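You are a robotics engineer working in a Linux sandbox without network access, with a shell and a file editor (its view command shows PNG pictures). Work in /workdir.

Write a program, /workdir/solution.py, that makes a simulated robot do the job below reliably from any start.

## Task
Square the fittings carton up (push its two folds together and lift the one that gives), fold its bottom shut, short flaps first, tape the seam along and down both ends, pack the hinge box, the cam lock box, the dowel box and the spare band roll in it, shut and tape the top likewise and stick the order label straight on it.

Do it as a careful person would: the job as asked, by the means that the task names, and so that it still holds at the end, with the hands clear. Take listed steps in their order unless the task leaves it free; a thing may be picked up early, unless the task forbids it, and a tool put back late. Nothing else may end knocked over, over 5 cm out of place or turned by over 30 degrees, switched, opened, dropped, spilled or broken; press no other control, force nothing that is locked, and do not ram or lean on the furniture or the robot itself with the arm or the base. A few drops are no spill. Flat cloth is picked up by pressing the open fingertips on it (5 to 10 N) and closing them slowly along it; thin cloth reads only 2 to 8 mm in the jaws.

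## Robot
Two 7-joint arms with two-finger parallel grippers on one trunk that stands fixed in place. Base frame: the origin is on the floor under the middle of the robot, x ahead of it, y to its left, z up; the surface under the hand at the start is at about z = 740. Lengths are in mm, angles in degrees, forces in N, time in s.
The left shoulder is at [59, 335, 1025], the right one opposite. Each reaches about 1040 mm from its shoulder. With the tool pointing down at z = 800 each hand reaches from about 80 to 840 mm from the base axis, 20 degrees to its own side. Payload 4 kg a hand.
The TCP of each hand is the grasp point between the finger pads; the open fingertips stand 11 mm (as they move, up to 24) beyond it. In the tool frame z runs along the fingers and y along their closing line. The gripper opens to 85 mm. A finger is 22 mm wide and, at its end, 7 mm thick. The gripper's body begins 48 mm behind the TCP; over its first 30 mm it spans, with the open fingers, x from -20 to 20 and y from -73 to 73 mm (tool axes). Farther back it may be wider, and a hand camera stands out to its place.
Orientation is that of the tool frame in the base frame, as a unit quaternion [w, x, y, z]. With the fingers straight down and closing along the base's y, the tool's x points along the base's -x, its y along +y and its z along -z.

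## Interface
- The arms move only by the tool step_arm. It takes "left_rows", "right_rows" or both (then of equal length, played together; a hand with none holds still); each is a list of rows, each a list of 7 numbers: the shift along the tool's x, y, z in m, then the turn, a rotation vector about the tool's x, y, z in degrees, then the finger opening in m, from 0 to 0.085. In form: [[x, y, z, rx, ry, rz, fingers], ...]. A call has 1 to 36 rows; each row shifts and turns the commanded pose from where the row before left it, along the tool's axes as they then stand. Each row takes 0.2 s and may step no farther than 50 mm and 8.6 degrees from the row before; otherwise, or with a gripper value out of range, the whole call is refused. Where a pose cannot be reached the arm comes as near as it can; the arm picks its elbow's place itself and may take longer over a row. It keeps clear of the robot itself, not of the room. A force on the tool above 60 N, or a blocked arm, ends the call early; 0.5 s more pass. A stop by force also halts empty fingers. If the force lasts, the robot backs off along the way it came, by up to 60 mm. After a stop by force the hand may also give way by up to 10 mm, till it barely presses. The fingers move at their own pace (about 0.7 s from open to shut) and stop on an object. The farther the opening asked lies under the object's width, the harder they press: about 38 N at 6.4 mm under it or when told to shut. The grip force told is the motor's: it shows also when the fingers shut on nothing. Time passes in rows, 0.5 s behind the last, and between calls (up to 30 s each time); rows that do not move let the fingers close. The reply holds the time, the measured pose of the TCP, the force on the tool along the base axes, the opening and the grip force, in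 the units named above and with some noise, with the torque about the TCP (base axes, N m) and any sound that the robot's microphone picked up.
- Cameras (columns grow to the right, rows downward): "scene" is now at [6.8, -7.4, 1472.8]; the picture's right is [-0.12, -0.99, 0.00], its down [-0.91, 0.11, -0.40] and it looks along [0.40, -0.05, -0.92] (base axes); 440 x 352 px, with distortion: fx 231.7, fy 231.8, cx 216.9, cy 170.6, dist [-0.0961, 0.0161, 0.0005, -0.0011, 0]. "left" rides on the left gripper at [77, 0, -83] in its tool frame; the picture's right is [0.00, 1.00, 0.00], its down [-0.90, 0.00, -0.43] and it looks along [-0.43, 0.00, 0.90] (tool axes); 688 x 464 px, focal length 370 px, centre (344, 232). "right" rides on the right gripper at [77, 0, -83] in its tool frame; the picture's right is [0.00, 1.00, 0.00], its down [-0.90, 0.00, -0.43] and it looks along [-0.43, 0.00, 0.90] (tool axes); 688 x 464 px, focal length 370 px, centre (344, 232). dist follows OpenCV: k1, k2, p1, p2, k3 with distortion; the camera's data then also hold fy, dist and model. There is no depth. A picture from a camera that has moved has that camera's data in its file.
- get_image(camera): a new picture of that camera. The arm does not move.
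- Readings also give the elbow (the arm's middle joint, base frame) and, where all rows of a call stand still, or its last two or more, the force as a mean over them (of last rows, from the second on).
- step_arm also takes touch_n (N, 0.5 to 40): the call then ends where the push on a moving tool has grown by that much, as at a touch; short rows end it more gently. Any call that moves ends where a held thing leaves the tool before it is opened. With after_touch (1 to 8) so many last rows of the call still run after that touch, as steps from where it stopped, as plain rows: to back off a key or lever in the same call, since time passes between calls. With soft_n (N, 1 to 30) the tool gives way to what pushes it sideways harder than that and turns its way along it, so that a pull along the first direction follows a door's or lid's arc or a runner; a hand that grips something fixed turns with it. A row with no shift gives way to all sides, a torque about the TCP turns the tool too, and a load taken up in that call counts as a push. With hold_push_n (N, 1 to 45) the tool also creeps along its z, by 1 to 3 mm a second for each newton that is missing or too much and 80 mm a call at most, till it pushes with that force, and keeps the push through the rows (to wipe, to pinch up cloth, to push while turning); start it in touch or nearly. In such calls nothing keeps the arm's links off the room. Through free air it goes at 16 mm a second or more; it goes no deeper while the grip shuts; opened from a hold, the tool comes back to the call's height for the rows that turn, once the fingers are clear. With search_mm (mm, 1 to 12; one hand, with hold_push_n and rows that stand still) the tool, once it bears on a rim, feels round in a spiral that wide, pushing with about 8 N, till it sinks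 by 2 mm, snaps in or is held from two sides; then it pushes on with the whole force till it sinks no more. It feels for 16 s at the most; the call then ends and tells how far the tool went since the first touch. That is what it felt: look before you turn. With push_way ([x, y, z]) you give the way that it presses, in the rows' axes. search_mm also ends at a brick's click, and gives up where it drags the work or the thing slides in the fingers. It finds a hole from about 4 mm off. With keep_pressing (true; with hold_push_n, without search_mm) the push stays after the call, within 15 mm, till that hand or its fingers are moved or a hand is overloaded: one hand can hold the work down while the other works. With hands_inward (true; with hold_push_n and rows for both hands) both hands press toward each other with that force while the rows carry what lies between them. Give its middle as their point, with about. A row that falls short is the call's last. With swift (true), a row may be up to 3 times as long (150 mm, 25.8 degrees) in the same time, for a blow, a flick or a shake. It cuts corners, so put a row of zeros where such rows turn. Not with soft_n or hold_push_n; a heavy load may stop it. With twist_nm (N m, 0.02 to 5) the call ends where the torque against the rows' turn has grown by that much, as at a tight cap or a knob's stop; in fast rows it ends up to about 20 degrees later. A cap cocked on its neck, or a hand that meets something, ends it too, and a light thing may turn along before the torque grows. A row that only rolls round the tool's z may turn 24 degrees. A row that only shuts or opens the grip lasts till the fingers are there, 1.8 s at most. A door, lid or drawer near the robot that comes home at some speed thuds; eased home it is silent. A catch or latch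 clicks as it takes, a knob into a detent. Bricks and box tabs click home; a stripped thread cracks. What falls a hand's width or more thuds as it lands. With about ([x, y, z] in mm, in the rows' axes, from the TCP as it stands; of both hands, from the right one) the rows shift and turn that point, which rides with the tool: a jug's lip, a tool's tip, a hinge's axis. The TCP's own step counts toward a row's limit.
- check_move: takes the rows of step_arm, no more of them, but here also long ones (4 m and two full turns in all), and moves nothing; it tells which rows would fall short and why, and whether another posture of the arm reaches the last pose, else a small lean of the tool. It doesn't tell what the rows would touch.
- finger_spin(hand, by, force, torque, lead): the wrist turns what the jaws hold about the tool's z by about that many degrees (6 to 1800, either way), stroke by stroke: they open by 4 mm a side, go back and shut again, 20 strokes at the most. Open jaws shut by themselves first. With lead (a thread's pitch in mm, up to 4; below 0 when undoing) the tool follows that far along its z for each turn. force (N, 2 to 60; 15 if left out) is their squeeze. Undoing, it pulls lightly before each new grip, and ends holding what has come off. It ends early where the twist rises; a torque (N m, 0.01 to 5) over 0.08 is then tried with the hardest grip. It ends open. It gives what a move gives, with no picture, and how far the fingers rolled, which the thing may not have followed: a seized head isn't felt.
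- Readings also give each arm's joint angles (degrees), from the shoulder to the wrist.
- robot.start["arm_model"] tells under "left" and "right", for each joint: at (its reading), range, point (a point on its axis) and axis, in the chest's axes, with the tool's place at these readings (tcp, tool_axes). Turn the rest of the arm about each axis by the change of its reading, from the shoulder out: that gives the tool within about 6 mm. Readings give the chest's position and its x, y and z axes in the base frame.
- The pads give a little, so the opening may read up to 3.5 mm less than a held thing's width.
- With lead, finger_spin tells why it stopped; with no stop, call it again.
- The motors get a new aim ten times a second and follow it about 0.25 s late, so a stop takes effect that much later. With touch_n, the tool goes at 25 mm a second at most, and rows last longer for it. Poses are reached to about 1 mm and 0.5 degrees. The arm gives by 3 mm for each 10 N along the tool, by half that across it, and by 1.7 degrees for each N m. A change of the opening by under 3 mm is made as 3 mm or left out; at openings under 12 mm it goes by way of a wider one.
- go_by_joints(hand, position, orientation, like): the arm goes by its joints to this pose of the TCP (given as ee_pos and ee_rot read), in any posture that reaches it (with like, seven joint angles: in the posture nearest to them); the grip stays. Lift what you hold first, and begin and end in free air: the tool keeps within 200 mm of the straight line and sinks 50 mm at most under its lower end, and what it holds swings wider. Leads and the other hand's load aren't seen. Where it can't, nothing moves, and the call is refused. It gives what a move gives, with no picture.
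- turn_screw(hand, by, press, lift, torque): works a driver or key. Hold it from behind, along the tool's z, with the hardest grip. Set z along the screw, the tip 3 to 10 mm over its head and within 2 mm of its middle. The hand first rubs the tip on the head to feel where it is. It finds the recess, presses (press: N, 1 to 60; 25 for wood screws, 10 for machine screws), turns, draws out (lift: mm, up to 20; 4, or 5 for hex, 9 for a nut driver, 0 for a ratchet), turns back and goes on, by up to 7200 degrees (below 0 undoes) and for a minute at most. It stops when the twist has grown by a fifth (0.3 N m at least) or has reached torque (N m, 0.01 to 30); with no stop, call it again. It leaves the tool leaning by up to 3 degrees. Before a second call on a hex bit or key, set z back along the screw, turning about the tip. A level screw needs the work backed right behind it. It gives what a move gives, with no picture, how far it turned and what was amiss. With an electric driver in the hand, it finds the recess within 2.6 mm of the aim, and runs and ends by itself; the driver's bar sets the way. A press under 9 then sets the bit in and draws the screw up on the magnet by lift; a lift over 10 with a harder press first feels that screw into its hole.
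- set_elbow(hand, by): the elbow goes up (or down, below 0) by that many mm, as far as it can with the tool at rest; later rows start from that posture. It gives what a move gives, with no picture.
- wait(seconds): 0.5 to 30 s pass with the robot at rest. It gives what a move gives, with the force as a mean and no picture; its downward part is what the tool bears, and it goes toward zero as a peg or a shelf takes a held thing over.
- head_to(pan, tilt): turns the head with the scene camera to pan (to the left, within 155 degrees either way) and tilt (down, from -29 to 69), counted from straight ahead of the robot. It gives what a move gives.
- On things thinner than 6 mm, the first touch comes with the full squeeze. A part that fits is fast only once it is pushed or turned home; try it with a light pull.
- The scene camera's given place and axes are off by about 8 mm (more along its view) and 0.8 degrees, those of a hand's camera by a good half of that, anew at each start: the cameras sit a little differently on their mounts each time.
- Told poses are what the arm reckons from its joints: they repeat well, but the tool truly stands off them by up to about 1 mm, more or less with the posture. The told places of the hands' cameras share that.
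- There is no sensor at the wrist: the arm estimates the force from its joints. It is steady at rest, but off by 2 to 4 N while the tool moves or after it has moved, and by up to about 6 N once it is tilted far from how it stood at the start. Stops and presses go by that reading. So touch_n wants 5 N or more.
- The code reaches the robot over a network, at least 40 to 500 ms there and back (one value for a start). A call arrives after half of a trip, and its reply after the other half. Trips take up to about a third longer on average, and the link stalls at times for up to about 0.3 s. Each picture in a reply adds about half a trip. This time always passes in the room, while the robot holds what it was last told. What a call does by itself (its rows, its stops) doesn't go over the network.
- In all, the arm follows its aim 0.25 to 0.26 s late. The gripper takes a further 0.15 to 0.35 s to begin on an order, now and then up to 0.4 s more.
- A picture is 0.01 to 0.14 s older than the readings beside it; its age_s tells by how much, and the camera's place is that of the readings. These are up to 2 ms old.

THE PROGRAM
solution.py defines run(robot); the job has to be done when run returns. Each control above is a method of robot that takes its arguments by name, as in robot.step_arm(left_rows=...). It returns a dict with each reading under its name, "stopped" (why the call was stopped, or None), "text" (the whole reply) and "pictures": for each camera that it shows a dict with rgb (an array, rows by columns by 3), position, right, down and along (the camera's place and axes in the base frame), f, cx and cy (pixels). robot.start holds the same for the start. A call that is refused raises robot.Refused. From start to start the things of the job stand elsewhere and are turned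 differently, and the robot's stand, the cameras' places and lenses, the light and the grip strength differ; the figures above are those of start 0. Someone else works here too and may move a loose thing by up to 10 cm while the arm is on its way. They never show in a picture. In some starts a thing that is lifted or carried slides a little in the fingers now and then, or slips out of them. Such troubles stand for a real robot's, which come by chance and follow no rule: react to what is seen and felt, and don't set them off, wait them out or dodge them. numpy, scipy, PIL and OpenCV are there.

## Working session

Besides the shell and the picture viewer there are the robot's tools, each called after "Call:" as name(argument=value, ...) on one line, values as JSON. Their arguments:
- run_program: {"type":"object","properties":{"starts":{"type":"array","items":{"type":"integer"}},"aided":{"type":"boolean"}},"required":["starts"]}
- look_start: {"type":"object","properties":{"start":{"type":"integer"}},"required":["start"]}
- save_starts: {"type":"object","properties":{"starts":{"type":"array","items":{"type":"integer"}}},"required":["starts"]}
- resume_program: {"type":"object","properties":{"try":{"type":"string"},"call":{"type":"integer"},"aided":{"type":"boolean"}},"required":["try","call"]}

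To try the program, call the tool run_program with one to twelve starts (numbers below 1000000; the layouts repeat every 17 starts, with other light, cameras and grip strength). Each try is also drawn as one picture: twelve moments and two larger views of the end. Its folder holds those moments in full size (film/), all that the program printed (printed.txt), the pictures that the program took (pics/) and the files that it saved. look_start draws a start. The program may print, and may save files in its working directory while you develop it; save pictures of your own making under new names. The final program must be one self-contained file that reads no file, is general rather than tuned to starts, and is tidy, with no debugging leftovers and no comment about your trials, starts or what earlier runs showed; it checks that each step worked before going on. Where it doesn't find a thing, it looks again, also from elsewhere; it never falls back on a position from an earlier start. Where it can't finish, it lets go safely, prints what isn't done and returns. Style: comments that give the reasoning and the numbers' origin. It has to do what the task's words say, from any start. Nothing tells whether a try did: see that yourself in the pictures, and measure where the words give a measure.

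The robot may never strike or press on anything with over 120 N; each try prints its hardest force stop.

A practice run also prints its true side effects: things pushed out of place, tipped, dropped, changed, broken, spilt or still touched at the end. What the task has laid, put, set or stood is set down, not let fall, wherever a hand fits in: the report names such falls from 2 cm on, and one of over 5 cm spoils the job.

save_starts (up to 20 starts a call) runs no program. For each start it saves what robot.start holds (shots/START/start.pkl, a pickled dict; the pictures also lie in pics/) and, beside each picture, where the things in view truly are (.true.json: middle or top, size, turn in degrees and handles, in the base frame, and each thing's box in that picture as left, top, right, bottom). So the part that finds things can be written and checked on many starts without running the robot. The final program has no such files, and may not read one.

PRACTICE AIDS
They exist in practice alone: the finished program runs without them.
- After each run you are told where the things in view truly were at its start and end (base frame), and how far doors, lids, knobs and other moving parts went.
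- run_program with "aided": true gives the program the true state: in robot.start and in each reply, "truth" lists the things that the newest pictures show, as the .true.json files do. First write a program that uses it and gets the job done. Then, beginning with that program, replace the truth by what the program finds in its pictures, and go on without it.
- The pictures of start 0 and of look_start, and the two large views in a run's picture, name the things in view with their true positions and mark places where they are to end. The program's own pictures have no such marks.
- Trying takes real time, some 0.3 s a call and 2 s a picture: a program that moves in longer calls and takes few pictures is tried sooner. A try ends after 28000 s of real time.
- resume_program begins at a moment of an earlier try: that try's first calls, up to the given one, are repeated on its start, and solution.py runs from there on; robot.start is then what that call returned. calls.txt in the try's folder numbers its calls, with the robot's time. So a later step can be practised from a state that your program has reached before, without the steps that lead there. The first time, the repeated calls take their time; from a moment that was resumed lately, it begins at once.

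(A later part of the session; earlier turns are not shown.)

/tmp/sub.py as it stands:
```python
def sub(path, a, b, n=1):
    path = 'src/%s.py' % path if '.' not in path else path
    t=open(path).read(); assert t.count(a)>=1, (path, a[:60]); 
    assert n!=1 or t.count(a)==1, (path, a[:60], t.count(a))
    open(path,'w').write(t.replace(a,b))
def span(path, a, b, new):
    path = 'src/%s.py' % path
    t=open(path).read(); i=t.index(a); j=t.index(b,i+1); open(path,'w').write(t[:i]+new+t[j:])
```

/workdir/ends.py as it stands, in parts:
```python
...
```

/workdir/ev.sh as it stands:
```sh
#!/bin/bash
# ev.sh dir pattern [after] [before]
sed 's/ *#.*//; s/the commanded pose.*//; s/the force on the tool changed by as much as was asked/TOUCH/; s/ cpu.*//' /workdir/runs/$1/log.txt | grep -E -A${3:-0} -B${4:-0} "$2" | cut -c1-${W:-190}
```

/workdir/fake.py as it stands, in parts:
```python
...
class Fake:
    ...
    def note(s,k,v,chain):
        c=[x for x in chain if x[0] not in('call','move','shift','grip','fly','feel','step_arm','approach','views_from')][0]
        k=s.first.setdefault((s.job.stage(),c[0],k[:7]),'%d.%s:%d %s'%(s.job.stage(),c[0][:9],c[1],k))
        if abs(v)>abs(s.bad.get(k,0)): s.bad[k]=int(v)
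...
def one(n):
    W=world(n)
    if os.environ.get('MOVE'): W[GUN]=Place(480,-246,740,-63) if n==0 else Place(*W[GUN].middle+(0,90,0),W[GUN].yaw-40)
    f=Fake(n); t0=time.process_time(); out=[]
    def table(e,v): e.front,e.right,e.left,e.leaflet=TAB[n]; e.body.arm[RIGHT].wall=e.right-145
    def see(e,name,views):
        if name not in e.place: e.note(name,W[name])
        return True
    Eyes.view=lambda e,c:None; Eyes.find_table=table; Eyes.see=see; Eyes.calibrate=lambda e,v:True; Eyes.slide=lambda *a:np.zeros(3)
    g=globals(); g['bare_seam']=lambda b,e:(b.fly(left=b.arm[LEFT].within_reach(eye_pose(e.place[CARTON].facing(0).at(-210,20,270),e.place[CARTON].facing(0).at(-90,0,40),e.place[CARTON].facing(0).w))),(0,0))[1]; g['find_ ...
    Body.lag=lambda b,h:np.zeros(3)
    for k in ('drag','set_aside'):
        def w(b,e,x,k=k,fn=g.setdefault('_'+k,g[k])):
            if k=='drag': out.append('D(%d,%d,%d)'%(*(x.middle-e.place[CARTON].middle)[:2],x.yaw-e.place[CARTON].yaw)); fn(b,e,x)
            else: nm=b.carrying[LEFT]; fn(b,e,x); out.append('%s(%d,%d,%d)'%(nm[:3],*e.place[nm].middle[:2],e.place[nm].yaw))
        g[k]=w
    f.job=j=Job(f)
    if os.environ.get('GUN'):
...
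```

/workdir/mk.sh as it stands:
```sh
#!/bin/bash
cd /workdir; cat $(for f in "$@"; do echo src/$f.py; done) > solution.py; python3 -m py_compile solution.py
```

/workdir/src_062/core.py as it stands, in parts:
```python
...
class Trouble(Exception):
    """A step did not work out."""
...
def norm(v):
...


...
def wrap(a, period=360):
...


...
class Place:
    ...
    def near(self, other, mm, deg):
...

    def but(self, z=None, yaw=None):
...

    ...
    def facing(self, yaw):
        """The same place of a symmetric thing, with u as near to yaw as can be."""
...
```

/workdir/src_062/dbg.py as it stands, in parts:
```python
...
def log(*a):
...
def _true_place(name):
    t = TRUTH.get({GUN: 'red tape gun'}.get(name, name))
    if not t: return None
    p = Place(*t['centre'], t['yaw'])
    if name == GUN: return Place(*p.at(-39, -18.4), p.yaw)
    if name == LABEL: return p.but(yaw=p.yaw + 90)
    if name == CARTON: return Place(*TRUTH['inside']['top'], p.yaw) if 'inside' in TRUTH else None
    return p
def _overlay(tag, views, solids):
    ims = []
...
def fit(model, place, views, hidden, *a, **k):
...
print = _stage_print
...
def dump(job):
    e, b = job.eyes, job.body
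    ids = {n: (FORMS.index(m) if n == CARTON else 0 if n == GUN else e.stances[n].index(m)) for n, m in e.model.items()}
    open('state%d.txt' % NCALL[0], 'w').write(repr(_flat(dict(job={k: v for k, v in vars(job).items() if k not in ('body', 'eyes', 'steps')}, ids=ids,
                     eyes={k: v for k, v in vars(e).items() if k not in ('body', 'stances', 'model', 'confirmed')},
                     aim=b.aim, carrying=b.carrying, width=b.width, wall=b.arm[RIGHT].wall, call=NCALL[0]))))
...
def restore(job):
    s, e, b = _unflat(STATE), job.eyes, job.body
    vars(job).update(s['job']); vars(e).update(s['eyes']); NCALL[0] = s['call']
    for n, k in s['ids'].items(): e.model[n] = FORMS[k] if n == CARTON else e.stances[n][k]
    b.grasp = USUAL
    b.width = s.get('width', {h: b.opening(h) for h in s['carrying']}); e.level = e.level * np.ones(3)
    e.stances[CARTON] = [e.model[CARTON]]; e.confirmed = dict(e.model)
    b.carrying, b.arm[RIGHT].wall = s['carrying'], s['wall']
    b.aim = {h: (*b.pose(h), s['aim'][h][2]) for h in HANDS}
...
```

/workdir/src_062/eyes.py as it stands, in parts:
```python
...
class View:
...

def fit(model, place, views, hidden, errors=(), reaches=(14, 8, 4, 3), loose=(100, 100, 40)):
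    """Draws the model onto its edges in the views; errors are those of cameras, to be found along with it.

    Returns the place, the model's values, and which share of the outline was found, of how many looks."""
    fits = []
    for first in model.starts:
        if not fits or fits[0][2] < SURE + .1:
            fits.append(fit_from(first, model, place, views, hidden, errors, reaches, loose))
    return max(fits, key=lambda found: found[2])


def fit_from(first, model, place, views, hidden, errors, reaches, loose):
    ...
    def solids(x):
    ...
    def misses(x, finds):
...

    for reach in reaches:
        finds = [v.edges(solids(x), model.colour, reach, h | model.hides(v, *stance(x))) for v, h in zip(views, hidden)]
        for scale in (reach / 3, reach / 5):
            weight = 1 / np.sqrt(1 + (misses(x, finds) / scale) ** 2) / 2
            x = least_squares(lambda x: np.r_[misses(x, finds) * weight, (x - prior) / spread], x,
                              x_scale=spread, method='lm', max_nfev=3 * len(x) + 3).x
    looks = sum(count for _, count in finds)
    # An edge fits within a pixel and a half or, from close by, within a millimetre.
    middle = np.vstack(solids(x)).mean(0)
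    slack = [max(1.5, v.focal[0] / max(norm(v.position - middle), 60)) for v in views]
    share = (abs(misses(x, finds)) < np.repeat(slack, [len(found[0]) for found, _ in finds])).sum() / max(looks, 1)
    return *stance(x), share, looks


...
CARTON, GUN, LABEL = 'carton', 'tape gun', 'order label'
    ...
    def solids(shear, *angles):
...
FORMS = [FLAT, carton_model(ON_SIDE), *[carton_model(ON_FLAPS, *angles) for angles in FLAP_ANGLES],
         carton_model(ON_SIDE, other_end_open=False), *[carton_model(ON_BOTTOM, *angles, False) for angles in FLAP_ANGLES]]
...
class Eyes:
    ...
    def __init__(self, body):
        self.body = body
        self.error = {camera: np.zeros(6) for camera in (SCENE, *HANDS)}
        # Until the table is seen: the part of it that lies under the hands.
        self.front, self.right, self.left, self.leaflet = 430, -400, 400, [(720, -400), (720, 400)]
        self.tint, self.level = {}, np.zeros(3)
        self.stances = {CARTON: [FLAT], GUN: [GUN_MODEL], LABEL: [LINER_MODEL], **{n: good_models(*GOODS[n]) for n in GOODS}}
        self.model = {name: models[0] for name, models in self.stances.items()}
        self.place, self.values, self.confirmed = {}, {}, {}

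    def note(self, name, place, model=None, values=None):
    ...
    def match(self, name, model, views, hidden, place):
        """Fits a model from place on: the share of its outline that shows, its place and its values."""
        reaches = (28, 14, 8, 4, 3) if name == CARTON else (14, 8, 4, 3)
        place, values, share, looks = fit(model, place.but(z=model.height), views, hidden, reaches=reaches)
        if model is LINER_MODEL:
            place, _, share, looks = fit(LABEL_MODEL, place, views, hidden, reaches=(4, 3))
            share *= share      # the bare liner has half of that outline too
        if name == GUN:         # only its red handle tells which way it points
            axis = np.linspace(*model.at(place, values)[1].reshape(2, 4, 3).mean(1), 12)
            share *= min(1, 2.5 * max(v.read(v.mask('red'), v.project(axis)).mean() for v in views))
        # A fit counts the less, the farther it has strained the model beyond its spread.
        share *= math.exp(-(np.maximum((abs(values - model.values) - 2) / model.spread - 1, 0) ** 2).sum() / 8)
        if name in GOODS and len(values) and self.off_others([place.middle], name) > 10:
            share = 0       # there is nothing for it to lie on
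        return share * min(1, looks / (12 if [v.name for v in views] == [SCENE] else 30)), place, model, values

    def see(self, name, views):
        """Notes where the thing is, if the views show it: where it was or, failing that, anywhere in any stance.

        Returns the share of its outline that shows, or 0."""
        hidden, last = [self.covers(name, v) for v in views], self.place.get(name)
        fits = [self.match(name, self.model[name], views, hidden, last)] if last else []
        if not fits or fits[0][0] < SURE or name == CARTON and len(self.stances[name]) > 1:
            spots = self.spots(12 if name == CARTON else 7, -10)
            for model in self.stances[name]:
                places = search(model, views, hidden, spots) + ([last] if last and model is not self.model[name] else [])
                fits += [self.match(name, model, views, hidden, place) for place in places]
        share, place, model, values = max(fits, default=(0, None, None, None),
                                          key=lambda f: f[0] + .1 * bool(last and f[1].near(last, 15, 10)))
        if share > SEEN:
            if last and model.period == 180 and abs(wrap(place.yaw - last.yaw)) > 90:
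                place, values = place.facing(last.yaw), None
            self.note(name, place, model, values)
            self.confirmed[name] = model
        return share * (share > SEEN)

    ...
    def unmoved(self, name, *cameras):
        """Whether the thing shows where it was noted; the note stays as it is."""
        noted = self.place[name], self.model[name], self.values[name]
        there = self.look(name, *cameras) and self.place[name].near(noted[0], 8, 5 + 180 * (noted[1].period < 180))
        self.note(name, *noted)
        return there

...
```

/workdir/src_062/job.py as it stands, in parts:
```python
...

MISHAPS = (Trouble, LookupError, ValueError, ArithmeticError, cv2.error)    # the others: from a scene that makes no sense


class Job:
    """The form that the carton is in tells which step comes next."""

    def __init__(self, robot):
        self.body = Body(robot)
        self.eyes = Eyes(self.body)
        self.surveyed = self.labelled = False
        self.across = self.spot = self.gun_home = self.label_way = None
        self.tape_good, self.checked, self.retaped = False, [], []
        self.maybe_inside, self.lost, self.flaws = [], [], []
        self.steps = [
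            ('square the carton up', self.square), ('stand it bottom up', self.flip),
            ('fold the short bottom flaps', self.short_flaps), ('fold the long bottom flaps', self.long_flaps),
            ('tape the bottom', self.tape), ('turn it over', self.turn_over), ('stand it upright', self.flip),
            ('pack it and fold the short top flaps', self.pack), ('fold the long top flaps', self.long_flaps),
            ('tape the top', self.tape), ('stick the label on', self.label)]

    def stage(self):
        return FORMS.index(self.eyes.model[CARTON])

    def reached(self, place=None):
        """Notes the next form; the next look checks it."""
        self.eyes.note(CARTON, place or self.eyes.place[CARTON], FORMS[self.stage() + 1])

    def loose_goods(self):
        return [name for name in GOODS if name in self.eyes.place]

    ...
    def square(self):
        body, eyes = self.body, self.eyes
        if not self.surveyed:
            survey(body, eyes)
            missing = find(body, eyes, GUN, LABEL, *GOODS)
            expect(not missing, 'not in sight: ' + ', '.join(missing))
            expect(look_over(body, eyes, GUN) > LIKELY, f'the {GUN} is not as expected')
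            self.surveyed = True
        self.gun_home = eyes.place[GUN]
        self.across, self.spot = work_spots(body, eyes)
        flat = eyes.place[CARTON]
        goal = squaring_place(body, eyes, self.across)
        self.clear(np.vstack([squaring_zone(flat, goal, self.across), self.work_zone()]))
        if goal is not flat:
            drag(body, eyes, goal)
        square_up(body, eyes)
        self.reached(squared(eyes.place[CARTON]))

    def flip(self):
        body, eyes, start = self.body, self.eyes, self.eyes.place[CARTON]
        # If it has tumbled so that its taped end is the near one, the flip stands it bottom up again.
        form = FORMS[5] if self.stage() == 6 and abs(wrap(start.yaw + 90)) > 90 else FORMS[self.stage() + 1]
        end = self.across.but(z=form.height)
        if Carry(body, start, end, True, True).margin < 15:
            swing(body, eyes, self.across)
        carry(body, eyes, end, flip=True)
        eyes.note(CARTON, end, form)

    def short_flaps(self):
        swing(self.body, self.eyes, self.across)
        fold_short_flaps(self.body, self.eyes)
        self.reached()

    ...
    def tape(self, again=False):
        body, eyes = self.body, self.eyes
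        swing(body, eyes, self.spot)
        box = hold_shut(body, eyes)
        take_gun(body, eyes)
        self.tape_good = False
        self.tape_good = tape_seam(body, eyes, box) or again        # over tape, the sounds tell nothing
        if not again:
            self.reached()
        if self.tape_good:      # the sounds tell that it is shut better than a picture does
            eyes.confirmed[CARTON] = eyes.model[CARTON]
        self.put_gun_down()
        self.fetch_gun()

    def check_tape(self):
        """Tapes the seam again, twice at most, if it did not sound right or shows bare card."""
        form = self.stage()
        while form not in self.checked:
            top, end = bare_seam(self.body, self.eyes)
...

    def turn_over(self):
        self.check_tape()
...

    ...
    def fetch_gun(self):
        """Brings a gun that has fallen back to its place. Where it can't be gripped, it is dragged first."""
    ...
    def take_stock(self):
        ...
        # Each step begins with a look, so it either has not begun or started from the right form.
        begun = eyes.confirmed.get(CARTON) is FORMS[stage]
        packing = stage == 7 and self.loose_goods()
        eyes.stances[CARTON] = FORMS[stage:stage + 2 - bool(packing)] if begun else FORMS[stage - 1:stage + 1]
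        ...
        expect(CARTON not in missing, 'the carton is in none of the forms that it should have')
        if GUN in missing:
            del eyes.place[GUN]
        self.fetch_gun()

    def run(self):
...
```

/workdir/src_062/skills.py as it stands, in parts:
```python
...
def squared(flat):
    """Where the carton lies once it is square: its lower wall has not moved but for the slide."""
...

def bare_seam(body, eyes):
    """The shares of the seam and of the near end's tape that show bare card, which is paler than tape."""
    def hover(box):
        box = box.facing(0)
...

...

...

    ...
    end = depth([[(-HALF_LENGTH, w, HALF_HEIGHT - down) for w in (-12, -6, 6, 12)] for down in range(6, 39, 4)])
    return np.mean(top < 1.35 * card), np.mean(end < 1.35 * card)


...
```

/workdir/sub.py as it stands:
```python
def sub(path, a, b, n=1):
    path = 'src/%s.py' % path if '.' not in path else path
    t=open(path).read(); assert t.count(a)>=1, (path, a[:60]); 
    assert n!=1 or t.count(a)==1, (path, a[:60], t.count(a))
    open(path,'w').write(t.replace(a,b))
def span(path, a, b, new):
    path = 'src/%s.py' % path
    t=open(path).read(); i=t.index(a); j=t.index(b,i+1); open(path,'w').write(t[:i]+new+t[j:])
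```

```bash
cd /workdir && cat > ed.py <<'EOF'
from sub import *
sub('eyes', '''def fit(model, place, views, hidden, errors=(), reaches=(14, 8, 4, 3), loose=(100, 100, 40)):
    """Draws the model onto its edges in the views; errors are those of cameras, to be found along with it.

    Returns the place, the model's values, and which share of the outline was found, of how many looks."""
''', '''def fit(model, place, views, hidden, errors=(), reaches=(14, 8, 4, 3), loose=(100, 100, 40), slack=1):
    """Draws the model onto its edges in the views; errors are those of cameras, to be found along with it.

    Returns the place, the model's values, and which share of the outline was found within slack mm, of how many looks."""
''')
sub('eyes', 'hidden, errors, reaches, loose)', 'hidden, errors, reaches, loose, slack)', 2)
sub('eyes', '''    # An edge fits within a pixel and a half or, from close by, within a millimetre.
    middle = np.vstack(solids(x)).mean(0)
    slack = [max(1.5, v.focal[0] / max(norm(v.position - middle), 60)) for v in views]
    share = (abs(misses(x, finds)) < np.repeat(slack, [len(found[0]) for found, _ in finds])).sum() / max(looks, 1)
''', '''    # From afar, an edge is good to a pixel and a half.
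    middle = np.vstack(solids(x)).mean(0)
    pixels = [max(1.5, slack * v.focal[0] / max(norm(v.position - middle), 60)) for v in views]
    share = (abs(misses(x, finds)) < np.repeat(pixels, [len(found[0]) for found, _ in finds])).sum() / max(looks, 1)
''')
sub('eyes', '''        reaches = (28, 14, 8, 4, 3) if name == CARTON else (14, 8, 4, 3)
        place, values, share, looks = fit(model, place.but(z=model.height), views, hidden, reaches=reaches)
''', '''        # The carton is fitted in all cameras at once, which agree to 3 mm.
        wider = {'reaches': (28, 14, 8, 4, 3), 'slack': 3} if name == CARTON else {}
        place, values, share, looks = fit(model, place.but(z=model.height), views, hidden, **wider)
''')
sub('eyes', '''        self.place, self.values, self.confirmed = {}, {}, {}
''', '''        self.place, self.values, self.seen = {}, {}, set()
''')
sub('eyes', '''        if name == CARTON:
            self.stances[name] = [self.model[name]]
''', '')
sub('eyes', "            self.confirmed[name] = model\n", "            self.seen.add(name)\n")
span('job', '    def stage(self):', '    def loose_goods', '''    def enter(self, stage, place=None):
        """Notes the form that a step has left the carton in; the next look checks it."""
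        eyes, self.stage = self.eyes, stage
        eyes.note(CARTON, place or eyes.place[CARTON], FORMS[stage])
        eyes.stances[CARTON] = [FORMS[stage]]
        eyes.seen.discard(CARTON)

''')
sub('job', 'self.stage()', 'self.stage', 0)
sub('job', '''        self.surveyed = self.labelled = False
''', '''        self.stage, self.surveyed, self.labelled = 0, False, False
''')
sub('job', 'self.reached(squared(eyes.place[CARTON]))', 'self.enter(1, squared(eyes.place[CARTON]))')
sub('job', 'self.reached()', 'self.enter(self.stage + 1)', 0)
sub('job', '''        form = FORMS[5] if self.stage == 6 and abs(wrap(start.yaw + 90)) > 90 else FORMS[self.stage + 1]
        end = self.across.but(z=form.height)
''', '''        stage = 5 if self.stage == 6 and abs(wrap(start.yaw + 90)) > 90 else self.stage + 1
        end = self.across.but(z=FORMS[stage].height)
''')
sub('job', "        eyes.note(CARTON, end, form)\n", "        self.enter(stage, end)\n")
sub('job', "            eyes.confirmed[CARTON] = eyes.model[CARTON]\n", "            eyes.seen.add(CARTON)\n")
span('job', '        form = self.stage\n', '    def turn_over', '''        while self.stage not in self.checked:
            good = self.tape_good and seam_covered(self.body, self.eyes)
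            if good or self.retaped.count(self.stage) == 2:
                self.checked.append(self.stage)
                self.flaws += ['the tape does not cover the whole seam'] * (not good)
            else:
                self.retaped.append(self.stage)
                self.tape(again=True)

''')
sub('skills', '''def bare_seam(body, eyes):
    """The shares of the seam and of the near end's tape that show bare card, which is paler than tape."""
''', '''def seam_covered(body, eyes):
    """Whether no bare card, which is paler than tape, shows along the seam and down the near end."""
''')
sub('skills', "    return np.mean(top < 1.35 * card), np.mean(end < 1.35 * card)\n", "    return np.mean(top < 1.35 * card) < .05 and np.mean(end < 1.35 * card) < .2\n")
sub('job', "        begun = eyes.confirmed.get(CARTON) is FORMS[stage]\n", "        begun = CARTON in eyes.seen\n")
sub('job', '''        if GUN in missing:
            del eyes.place[GUN]
        self.fetch_gun()
''', '''        if not (begun and stage in REPEATABLE):
            self.stage, eyes.stances[CARTON] = FORMS.index(eyes.model[CARTON]), [eyes.model[CARTON]]
        if GUN in missing:
            del eyes.place[GUN]
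        self.fetch_gun()
''')
sub('job', '''

class Job:
''', '''
# Folded short flaps and tape hardly change the outline, and neither suffers from being done twice.
REPEATABLE = (2, 4, 7, 9)


class Job:
''')
sub('job', "makes no sense\n\n# Folded", "makes no sense\n# Folded")
sub('dbg', 'job.stage()', 'job.stage'); sub('dbg', "'bare_seam'", "'seam_covered'"); sub('dbg', "'confirmed'", "'seen'")
sub('dbg', "e.stances[CARTON] = [e.model[CARTON]]; e.confirmed = dict(e.model)", "e.stances[CARTON] = [e.model[CARTON]]; e.seen = set(e.model); job.stage = s['ids'][CARTON]")
sub('fake.py', 'stage()', 'stage', 0)
EOF
python3 ed.py; sed -n 86,112p src/job.py; grep -n "confirmed\|bare_seam\|reached" src/{core,eyes,skills,job,dbg}.py fake.py; sed -n 78,120p fake.py
```

```text
    def merit(goal):
        left, right = fold_poses(goal)
        lying = squared(goal)
        needs = [hand_gap(right, fixed) - 6, clearance(discs([lying], TURNING), fixed),
                 eyes.to_leaflet(lying.middle) - TURNING, min(goal.at(u, -48)[0] for u in (-FOLD, FOLD)) - eyes.front - 20,
                 body.arm[LEFT].room(shifted(left, 65 * Z)) - 5, body.arm[RIGHT].room(shifted(right, 65 * Z)) - 5]
        return (5 * sum(min(need, 0) for need in needs) - norm((lying.middle - across.middle)[:2]) / 4
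                - max(0, abs(goal.yaw + 90) - 12) * 4 - (goal is not flat) * (20 + norm(goal.middle - flat.middle) / 10))

    def on_the_way(goal):
        outlines, zone = swept(flat, goal), squaring_zone(flat, goal, across)
        scrape = min(0, gaps(outlines.reshape(-1, 3)) - min(gaps(outlines[0]) - 1, 8))
        return 10 * scrape - 15 * sum(clearance(zone, points) < 0 for points in goods)

    goals = [Place(*flat.middle + (dx, dy, 0), yaw) for dx in range(-150, 76, 15) for dy in range(-120, 136, 15)
             for yaw in {np.clip(flat.yaw, -100, -80), -90}]
    return max([flat] + sorted(goals, key=merit)[-120:], key=lambda goal: merit(goal) + on_the_way(goal))


# ---------------------------------------------------------------- the job

MISHAPS = (Trouble, LookupError, ValueError, ArithmeticError, cv2.error)    # the others: from a scene that makes no sense
# Folded short flaps and tape hardly change the outline, and neither suffers from being done twice.
REPEATABLE = (2, 4, 7, 9)


class Job:
fake.py:91:    g=globals(); g['bare_seam']=lambda b,e:(b.fly(left=b.arm[LEFT].within_reach(eye_pose(e.place[CARTON].facing(0).at(-210,20,270),e.place[CARTON].facing(0).at(-90,0,40),e.place[CARTON].facing(0).w))),(0,0))[1]; g['find_label']=lambda b,e:(b.fly(right=b.arm[RIGHT].within_reach(eye_pose(e.place[CARTON].at(z=380),e.place[CARTON].middle,X))),label_place(e.place[CARTON]))[1]; g['print']=lambda *a:out.append(' '.join(a)) if 'packed' not in a[0] else 0
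        if os.environ.get('V') and str(s.job.stage) in os.environ['V'].split(','):
            for h in os.environ.get('H','left').split():
                if h+'_rows' in kw: sys.stdout.write('%s %s %s room %d sw %d\n'%([x for x in chain if x[0] not in('call','move','step_arm')][:3],np.int32(s.c[h][0]),np.int32(s.q[h]),s.A[h].room(s.c[h]),s.A[h].swivel(s.q[h]))); sys.stdout.flush()
        return s.rep()
def one(n):
    W=world(n)
    if os.environ.get('MOVE'): W[GUN]=Place(480,-246,740,-63) if n==0 else Place(*W[GUN].middle+(0,90,0),W[GUN].yaw-40)
    f=Fake(n); t0=time.process_time(); out=[]
    def table(e,v): e.front,e.right,e.left,e.leaflet=TAB[n]; e.body.arm[RIGHT].wall=e.right-145
    def see(e,name,views):
        if name not in e.place: e.note(name,W[name])
        return True
    Eyes.view=lambda e,c:None; Eyes.find_table=table; Eyes.see=see; Eyes.calibrate=lambda e,v:True; Eyes.slide=lambda *a:np.zeros(3)
    g=globals(); g['bare_seam']=lambda b,e:(b.fly(left=b.arm[LEFT].within_reach(eye_pose(e.place[CARTON].facing(0).at(-210,20,270),e.place[CARTON].facing(0).at(-90,0,40),e.place[CARTON].facing(0).w))),(0,0))[1]; g['find_label']=lambda b,e:(b.fly(right=b.arm[RIGHT].within_reach(eye_pose(e.place[CARTON].at(z=380),e.place[CARTON].middle,X))),label_place(e.place[CARTON]))[1]; g['print']=lambda *a:out.append(' '.join(a)) if 'packed' not in a[0] else 0
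    Body.lag=lambda b,h:np.zeros(3)
    for k in ('drag','set_aside'):
        def w(b,e,x,k=k,fn=g.setdefault('_'+k,g[k])):
            if k=='drag': out.append('D(%d,%d,%d)'%(*(x.middle-e.place[CARTON].middle)[:2],x.yaw-e.place[CARTON].yaw)); fn(b,e,x)
            else: nm=b.carrying[LEFT]; fn(b,e,x); out.append('%s(%d,%d,%d)'%(nm[:3],*e.place[nm].middle[:2],e.place[nm].yaw))
        g[k]=w
    f.job=j=Job(f)
    if os.environ.get('GUN'):
        rng=np.random.default_rng(n+int(os.environ['GUN']))
        def again(tape=j.tape):
            tape(); e=j.eyes; park(j.body,e,LEFT); park(j.body,e,RIGHT); home=e.place[GUN]
            for pitch,roll in ((0,0),(0,180),(-20,270),(7,90)):
                while 1:
                    e.note(GUN,Place(*home.middle+(*rng.normal(0,70,2)+(40,60),0),rng.uniform(-180,180)),FallenGun.on_table(pitch,roll)); P=e.points(GUN)[1:]
                    if cdist(P,e.others(GUN)).min()>6 and e.room(P[:200]).min()>0: break
                out.append('\n  [%d,%d y%d r%d]'%(*e.place[GUN].middle[:2],e.place[GUN].yaw,roll)); last[:]=[e.place[GUN],e.model[GUN]]; j.fetch_gun()
            j.labelled=True
        j.steps[4]=('tape',again); last=[]
        def ffg(b,e): e.note(GUN,*last); vantage=next(vantages(b,e))
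        def lg(b,e,h,gr,fn=g.setdefault('_lg',g['lift_gun'])): out.append('%s%d/%d'%(h[0],gr.quarter,gr.pitch)); fn(b,e,h,gr)
        def dg(b,e,fn=g.setdefault('_dg',g['drag_gun'])):
            out.append('DRAG'); fn(b,e); last[0]=Place(*j.gun_home.middle,last[0].yaw)
        def fs(b,e,h,fn=g.setdefault('_fs',g['free_gun_spot'])):
            p=fn(b,e,h); out.append('G(%d,%d,%d)'%(*p.middle[:2],p.yaw)); last[:]=[p,FallenGun.on_table(0,0)]; return p
        g.update(find_fallen_gun=ffg,lift_gun=lg,drag_gun=dg,free_gun_spot=fs); Body.opening=lambda b,h:25 if sys._getframe(1).f_code.co_name in ('pick_gun_up','<genexpr>') else b.now[h+'_opening']
    j.run()
    return '%d a(%d,%d) s(%d,%d|%d) %s t%d j%d n%d cpu%d :: '%(n,*j.across.middle[:2],*j.spot.middle[:2],j.spot.yaw,' '.join(out),f.t,f.nj,f.n,time.process_time()-t0)+'; '.join('%s %d'%kv for kv in f.bad.items())
# the fake has no contact, so pressing on is left out
SRC_SK=dict(SRC)['skills'].replace('miss = np.clip(wanted','miss = 0 * np.clip(wanted'); exec(compile(SRC_SK,'skills','exec'))
```

```bash
cd /workdir && sed -i "s/g\['bare_seam'\]/g['seam_covered']/; s/,(0,0))\[1\]; g\['find_label'\]/,True)[1]; g['find_label']/" fake.py; python3 - <<'EOF'
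import re,glob,collections
n=0
for f in sorted(glob.glob('runs/0[4-6][0-9]_start*/log.txt')):
    if int(f[5:8])<50: continue
    n+=1; st=''; err=''
    for l in open(f):
        if l.startswith('=='): st=l.split()[1]; err=''
        if l.startswith('!!'): err=l.split(':')[1].strip()
        m=re.match(r'\s+see (\S+).* moved \[(\S+) (\S+)\] (\S+)',l)
        if m and (abs(float(m[2]))+abs(float(m[3])))>35 and 'slipped' not in err and not (m[1]=='tape' and err): print(f[5:-8].replace('_start','/'),'st',st,m[1],m[2],m[3],m[4],err[:30],end=' ; ')
print(n)
EOF
```

```text
050/0 st 0 spare -7 -77 17 the spare band roll is not in  ; 050/0 st 9 carton 59 5 6 the right hand did not get whe ; 050/1 st 4 tape -45 -45 3  ; 050/1 st 4 carton 34 -12 5  ; 050/1 st 4 carton 30 -9 4 the carton is not as expected. ; 050/1 st 10 order 31 -8 90  ; 050/15 st 0 spare -61 -70 2 the spare band roll is not in  ; 050/15 st 4 carton 37 -2 8 the right hand did not get whe ; 050/16 st 4 carton 35 -3 9 the right hand did not get whe ; 050/16 st 5 carton 57 -9 10 the right hand did not get whe ; 050/2 st 4 carton 60 -8 7 the right hand did not get whe ; 050/2 st 5 carton 61 -11 8 the right hand did not get whe ; 050/2 st 5 carton 53 -8 4 the right hand did not get whe ; 050/3 st 4 carton 74 -8 9 the right hand did not get whe ; 050/6 st 4 carton 37 -3 11 the right hand did not get whe ; Traceback (most recent call last):
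  File "<stdin>", line 8, in <module>
IndexError: list index out of range
```

```bash
cd /workdir && python3 - <<'EOF'
import re,glob,collections
n=0
for f in sorted(glob.glob('runs/0[4-6][0-9]_start*/log.txt')):
    if int(f[5:8])<54: continue
    n+=1; st=''; err=''
    for l in open(f):
        if l.startswith('=='): st=l.split()[1]; err=''
        if l.startswith('!!'): err=l.split(':')[-1].strip()
        m=re.match(r'\s+see (\S+).* moved \[(\S+) (\S+)\] (\S+)',l)
        if m and (abs(float(m[2]))+abs(float(m[3])))>35 and 'slipped' not in err and not (m[1]=='tape' and err): print(f[5:-8].replace('_start','/'),'st',st,m[1],m[2],m[3],m[4],err[-14:],end=' ; ')
print(n)
EOF
```

```text
054/0 st 4 tape -15 -81 63  ; 054/15 st 7 spare -118 13 -88 is in the way. ; 054/15 st 7 spare 124 12 86  ; 055/10 st 4 carton -98 15 -7 t as expected. ; 055/10 st 4 spare 256 154 -72 t as expected. ; 055/13 st 4 hinge 355 90 -0  ; 055/7 st 4 spare 34 65 48  in its place. ; 055/7 st 4 spare 21 18 6  in its place. ; 055/7 st 4 carton -65 -16 -10  in its place. ; 056/0 st 7 cam 13 -89 1  ; 056/10 st 7 cam 36 38 1  ; 056/10 st 7 cam 36 38 1  ; 056/14 st 0 spare 24 245 33  ; 056/14 st 0 cam -59 19 -0  ; 056/14 st 0 cam -59 16 0  ; 056/15 st 0 cam -77 -1 -0 is in the way. ; 056/8 st 4 tape -7 -72 55  ; 058/17 st 0 spare -2 -143 -39 is in the way. ; 058/17 st 0 spare 3 143 68 is in the way. ; 058/18 st 7 spare 27 -51 21 n the fingers. ; 058/24 st 0 dowel 49 18 -0  ; 058/24 st 0 dowel 48 19 -0  ; 058/24 st 7 spare -348 60 -63 n the fingers. ; 058/25 st 4 tape -9 -74 56  ; 058/25 st 7 cam 85 0 3  ; 058/25 st 7 cam 92 1 2  ; 058/25 st 7 cam -41 -2 0  ; 058/33 st 7 spare 292 193 -24 n the fingers. ; 059/36 st 7 dowel 57 61 4  ; 059/36 st 7 dowel 57 61 4  ; 059/43 st 7 spare -65 -21 59  ; 059/43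 st 7 spare -66 -19 36  ; 059/48 st 0 cam -4 67 -1  ; 059/50 st 7 cam -56 -31 2  ; 059/50 st 7 cam -56 -31 2 t as expected. ; 061/35 st 4 tape -43 -42 2  ; 061/52 st 4 tape -42 -40 0  ; 061/52 st 7 carton -102 -1 1 t as expected. ; 061/56 st 7 cam -45 -51 -2  ; 061/57 st 0 cam 36 95 -1  ; 061/57 st 0 cam -30 -35 0  ; 061/68 st 0 dowel -19 90 -1  ; 061/68 st 0 dowel -35 95 2  ; 061/68 st 4 spare -11 -90 57 t as expected. ; 061/68 st 4 spare 11 90 -76 t as expected. ; 062/79 st 7 spare -3 -97 -2  ; 062/79 st 7 spare -2 -97 -15  ; 72
```

```bash
cd /workdir && cat > src/e7.py <<'EOF'


# experiment: mishaps at the ends of repeatable steps
_n = {'short': 0, 'tape': 0}
_fs, _ts = fold_short_flaps, tape_seam
def fold_short_flaps(body, eyes):
    _n['short'] += 1
    if _n['short'] == 3: raise Trouble('TEST before top short flaps')
    _fs(body, eyes)
    if _n['short'] in (1, 4): raise Trouble('TEST after short flaps')
def tape_seam(body, eyes, box):
    _n['tape'] += 1
    r = _ts(body, eyes, box)
    if _n['tape'] == 1: raise Trouble('TEST after tape')
    return r
EOF
./mk.sh core eyes skills job dbg e7
```

```text
(no output)
```

Call:
run_program(starts=[82,81], aided=true)

```text
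start 82: the program ran to its end; ended at 1589 s after 677 calls; force stops 0; side effects: none; picture: runs/063_start82/film.png
truly, at the start (base frame, mm): fittings carton middle [570.0, 76.0, 742.0], turned -84.0 degrees; hinge box middle [712.0, 394.0, 757.0], turned -81.0 degrees; fittings carton inside top [528.0, 71.0, 818.0], turned -84.0 degrees; cam lock box middle [598.0, 311.0, 755.0], turned 38.0 degrees; dowel box middle [488.0, 248.0, 756.0], turned -120.0 degrees; spare band roll middle [506.0, 470.0, 751.0], turned -22.0 degrees; order label middle [654.0, -426.0, 815.0], turned -108.0 degrees; fittings carton back bottom flap middle [499.0, -82.0, 751.0], turned to 0.0 degrees (shut 90.0, open 0.0); fittings carton back wall middle [585.0, -73.0, 751.0], turned to 178.0 degrees (shut 90.0, open 0.0); red tape gun middle [573.0, -271.0, 769.0], turned -5.0 degrees; fittings carton back top flap middle [671.0, -65.0, 751.0], turned to 0.0 degrees (shut 90.0, open 0.0); fittings carton front bottom flap middle [484.0, 67.0, 742.0], turned to 0.0 degrees (shut 90.0, open 0.0); fittings carton left bottom flap middle [484.0, 102.0, 748.0], turned to 0.0 degrees (shut 90.0, open 0.0); fittings carton left wall middle [566.0, 111.0, 748.0], turned to 2.0 degrees (shut 90.0, open 0.0); fittings carton front top flap middle [656.0, 84.0, 742.0], turned to 0.0 degrees (shut 90.0, open 0.0); fittings carton left top flap middle [648.0, 119.0, 748.0], turned to 0.0 degrees (shut 90.0, open 0.0)
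truly, at the end (base frame, mm): fittings carton middle [656.0, 192.0, 790.0], turned -20.0 degrees; order label middle [646.0, 161.0, 840.0], turned -111.0 degrees; fittings carton left top flap middle [561.0, 145.0, 834.0], turned to 90.0 degrees (shut 90.0, open 0.0); red tape gun middle [574.0, -271.0, 769.0], turned -5.0 degrees; fittings carton front top flap middle [643.0, 156.0, 838.0], turned to 90.3 degrees (shut 90.0, open 0.0); fittings carton left wall middle [525.0, 158.0, 790.0], turned to 90.0 degrees (shut 90.0, open 0.0); order label dispenser middle [702.0, -442.0, 777.0], turned -108.0 degrees; fittings carton back top flap middle [616.0, 83.0, 838.0], turned to 90.2 degrees (shut 90.0, open 0.0); fittings carton back wall middle [603.0, 48.0, 790.0], turned to 90.0 degrees (shut 90.0, open 0.0)
truly, parts that move: fittings carton back bottom flap turns from 90 (shut) to 0 (open) degrees: 0 at the start, 0 to 90.3 on the way, 90 at the end; fittings carton back wall turns from 90 (shut) to 0 (open) degrees: 178 at the start, 45 to 178 on the way, 90 at the end; fittings carton back top flap turns from 90 (shut) to 0 (open) degrees: 0 at the start, -0.6 to 90.6 on the way, 90.2 at the end; fittings carton front bottom flap turns from 90 (shut) to 0 (open) degrees: 0 at the start, 0 to 90.6 on the way, 90 at the end; fittings carton left bottom flap turns from 90 (shut) to 0 (open) degrees: 0 at the start, 0 to 131.5 on the way, 89.7 at the end; fittings carton left wall turns from 90 (shut) to 0 (open) degrees: 2 at the start, 2 to 135 on the way, 90 at the end; fittings carton front top flap turns from 90 (shut) to 0 (open) degrees: 0 at the start, -0.8 to 90.3 on the way, 90.3 at the end; fittings carton left top flap turns from 90 (shut) to 0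 (open) degrees: 0 at the start, 0 to 127.7 on the way, 90 at the end
Trying to fold the short bottom flaps: TEST after short flaps.
Trying to tape the bottom: TEST after tape.
Trying to pack it and fold the short top flaps: the spare band roll does not stay in its place.
Trying to pack it and fold the short top flaps: TEST before top short flaps.
Trying to pack it and fold the short top flaps: TEST after short flaps.
The carton is packed, taped and labelled.

start 81: the program ran to its end; ended at 1651 s after 678 calls; force stops 0; side effects: none; picture: runs/063_start81/film.png
truly, at the start (base frame, mm): fittings carton middle [662.0, 140.0, 742.0], turned -75.0 degrees; hinge box middle [662.0, 331.0, 757.0], turned 22.0 degrees; fittings carton inside top [621.0, 129.0, 818.0], turned -75.0 degrees; cam lock box middle [483.0, 297.0, 755.0], turned 66.0 degrees; dowel box middle [502.0, 419.0, 756.0], turned -105.0 degrees; spare band roll middle [772.0, 480.0, 751.0], turned -138.0 degrees; order label middle [675.0, -428.0, 815.0], turned -95.0 degrees; fittings carton back bottom flap middle [617.0, -27.0, 751.0], turned to 0.0 degrees (shut 90.0, open 0.0); fittings carton left bottom flap middle [573.0, 153.0, 748.0], turned to 0.0 degrees (shut 90.0, open 0.0); fittings carton right bottom flap middle [629.0, -60.0, 744.0], turned to -0.0 degrees (shut 90.0, open 0.0); fittings carton front bottom flap middle [578.0, 118.0, 742.0], turned to 0.0 degrees (shut 90.0, open 0.0); fittings carton left wall middle [653.0, 174.0, 748.0], turned to 2.0 degrees (shut 90.0, open 0.0); red tape gun middle [608.0, -249.0, 769.0], turned -7.0 degrees; fittings carton back wall middle [700.0, -5.0, 751.0], turned to 178.0 degrees (shut 90.0, open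 0.0)
truly, at the end (base frame, mm): fittings carton middle [631.0, 212.0, 790.0], turned -20.0 degrees; order label middle [622.0, 181.0, 840.0], turned -110.0 degrees; fittings carton left top flap middle [536.0, 164.0, 834.0], turned to 90.0 degrees (shut 90.0, open 0.0); fittings carton front top flap middle [618.0, 176.0, 838.0], turned to 90.3 degrees (shut 90.0, open 0.0); fittings carton left wall middle [500.0, 177.0, 790.0], turned to 89.4 degrees (shut 90.0, open 0.0); red tape gun middle [611.0, -249.0, 769.0], turned -7.0 degrees; fittings carton back top flap middle [593.0, 103.0, 838.0], turned to 90.2 degrees (shut 90.0, open 0.0); order label dispenser middle [725.0, -432.0, 777.0], turned -95.0 degrees; fittings carton back wall middle [581.0, 67.0, 790.0], turned to 90.6 degrees (shut 90.0, open 0.0)
truly, parts that move: fittings carton back bottom flap turns from 90 (shut) to 0 (open) degrees: 0 at the start, 0 to 90.3 on the way, 90 at the end; fittings carton left bottom flap turns from 90 (shut) to 0 (open) degrees: 0 at the start, 0 to 129.9 on the way, 89.7 at the end; fittings carton right bottom flap turns from 90 (shut) to 0 (open) degrees: -0 at the start, -0 to 129.5 on the way, 89.7 at the end; fittings carton front bottom flap turns from 90 (shut) to 0 (open) degrees: 0 at the start, 0 to 90.6 on the way, 90 at the end; fittings carton left wall turns from 90 (shut) to 0 (open) degrees: 2 at the start, 2 to 135 on the way, 89.4 at the end; fittings carton back wall turns from 90 (shut) to 0 (open) degrees: 178 at the start, 45 to 178 on the way, 90.6 at the end; fittings carton left top flap turns from 90 (shut) to 0 (open) degrees: 0 at the start, 0 to 128.4 on the way, 90 at the end; fittings carton front top flap turns from 90 (shut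) to 0 (open) degrees: 0 at the start, -1 to 90.3 on the way, 90.3 at the end
Trying to fold the short bottom flaps: TEST after short flaps.
Trying to tape the bottom: TEST after tape.
Trying to pack it and fold the short top flaps: TEST before top short flaps.
Trying to pack it and fold the short top flaps: TEST after short flaps.
The carton is packed, taped and labelled.
```

```bash
cd /workdir && ./mk.sh core eyes skills job dbg; W=170 ./ev.sh 063_start82 "does not stay" 0 12 | grep -v "^[0-9]"; grep -h "tape_seam \(True\|False\)\|seam_covered [TF]" runs/063_start8?/log.txt | tr '\n' ' '; grep -h "see spare" runs/06[12]_start*/log.txt | grep " l sh" | awk '{for(i=1;i<=NF;i++) if($i=="moved") print $(i+3)}' | awk '{a=($1<0?-$1:$1); if(a>=10) b++; n++} END{print "\n" b, n}'; ./ends.py 063
```

```text
  see spare  0.8 l sh [84] [506 470 740] y-43.1   moved [0 -0] -30 err [-0 0] -21.1
  see spare  0.8 l sh [80] [506 470 740] y-72.7   moved [-0 -0] -30 err [-0 0] -50.7
  see spare  0.8 l sh [82] [506 470 740] y-104.5   moved [-0 0] -32 err [-0 0] -82.5
  see spare  0.8 l sh [84] [505 470 740] y-106.5   moved [-0 0] -2 err [-1 0] -84.5
  see spare  0.6 l sh [13 57 21 17 15 16 0 0 0] [475 422 740] y-22.5   moved [-30 -49] 84 err [0 1] -0.5
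!! Trying to pack it and fold the short top flaps: the spare band roll does not stay in its place.
  -> tape_seam True   -> tape_seam True   -> seam_covered True   -> tape_seam True   -> seam_covered True   -> tape_seam True   -> tape_seam True   -> seam_covered True   -> tape_seam True   -> seam_covered True 
28 74
```

View /workdir/v/a.png

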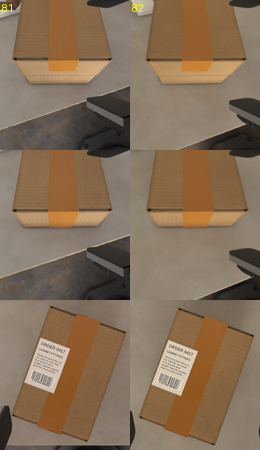

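```bash
cd /workdir && cat > ed.py <<'EOF'
from sub import *
sub('eyes', '''                place, values = place.facing(last.yaw), None
''', '''                place, values = place.facing(last.yaw), None
            if last and model.period < 180:     # it is round
                place = place.but(yaw=last.yaw)
''')
sub('eyes', "near(noted[0], 8, 5 + 180 * (noted[1].period < 180))", "near(noted[0], 8, 5)")
EOF
python3 ed.py; ./mk.sh core eyes skills job dbg; rm -rf src_064; cp -r src src_064
```

```text
(no output)
```

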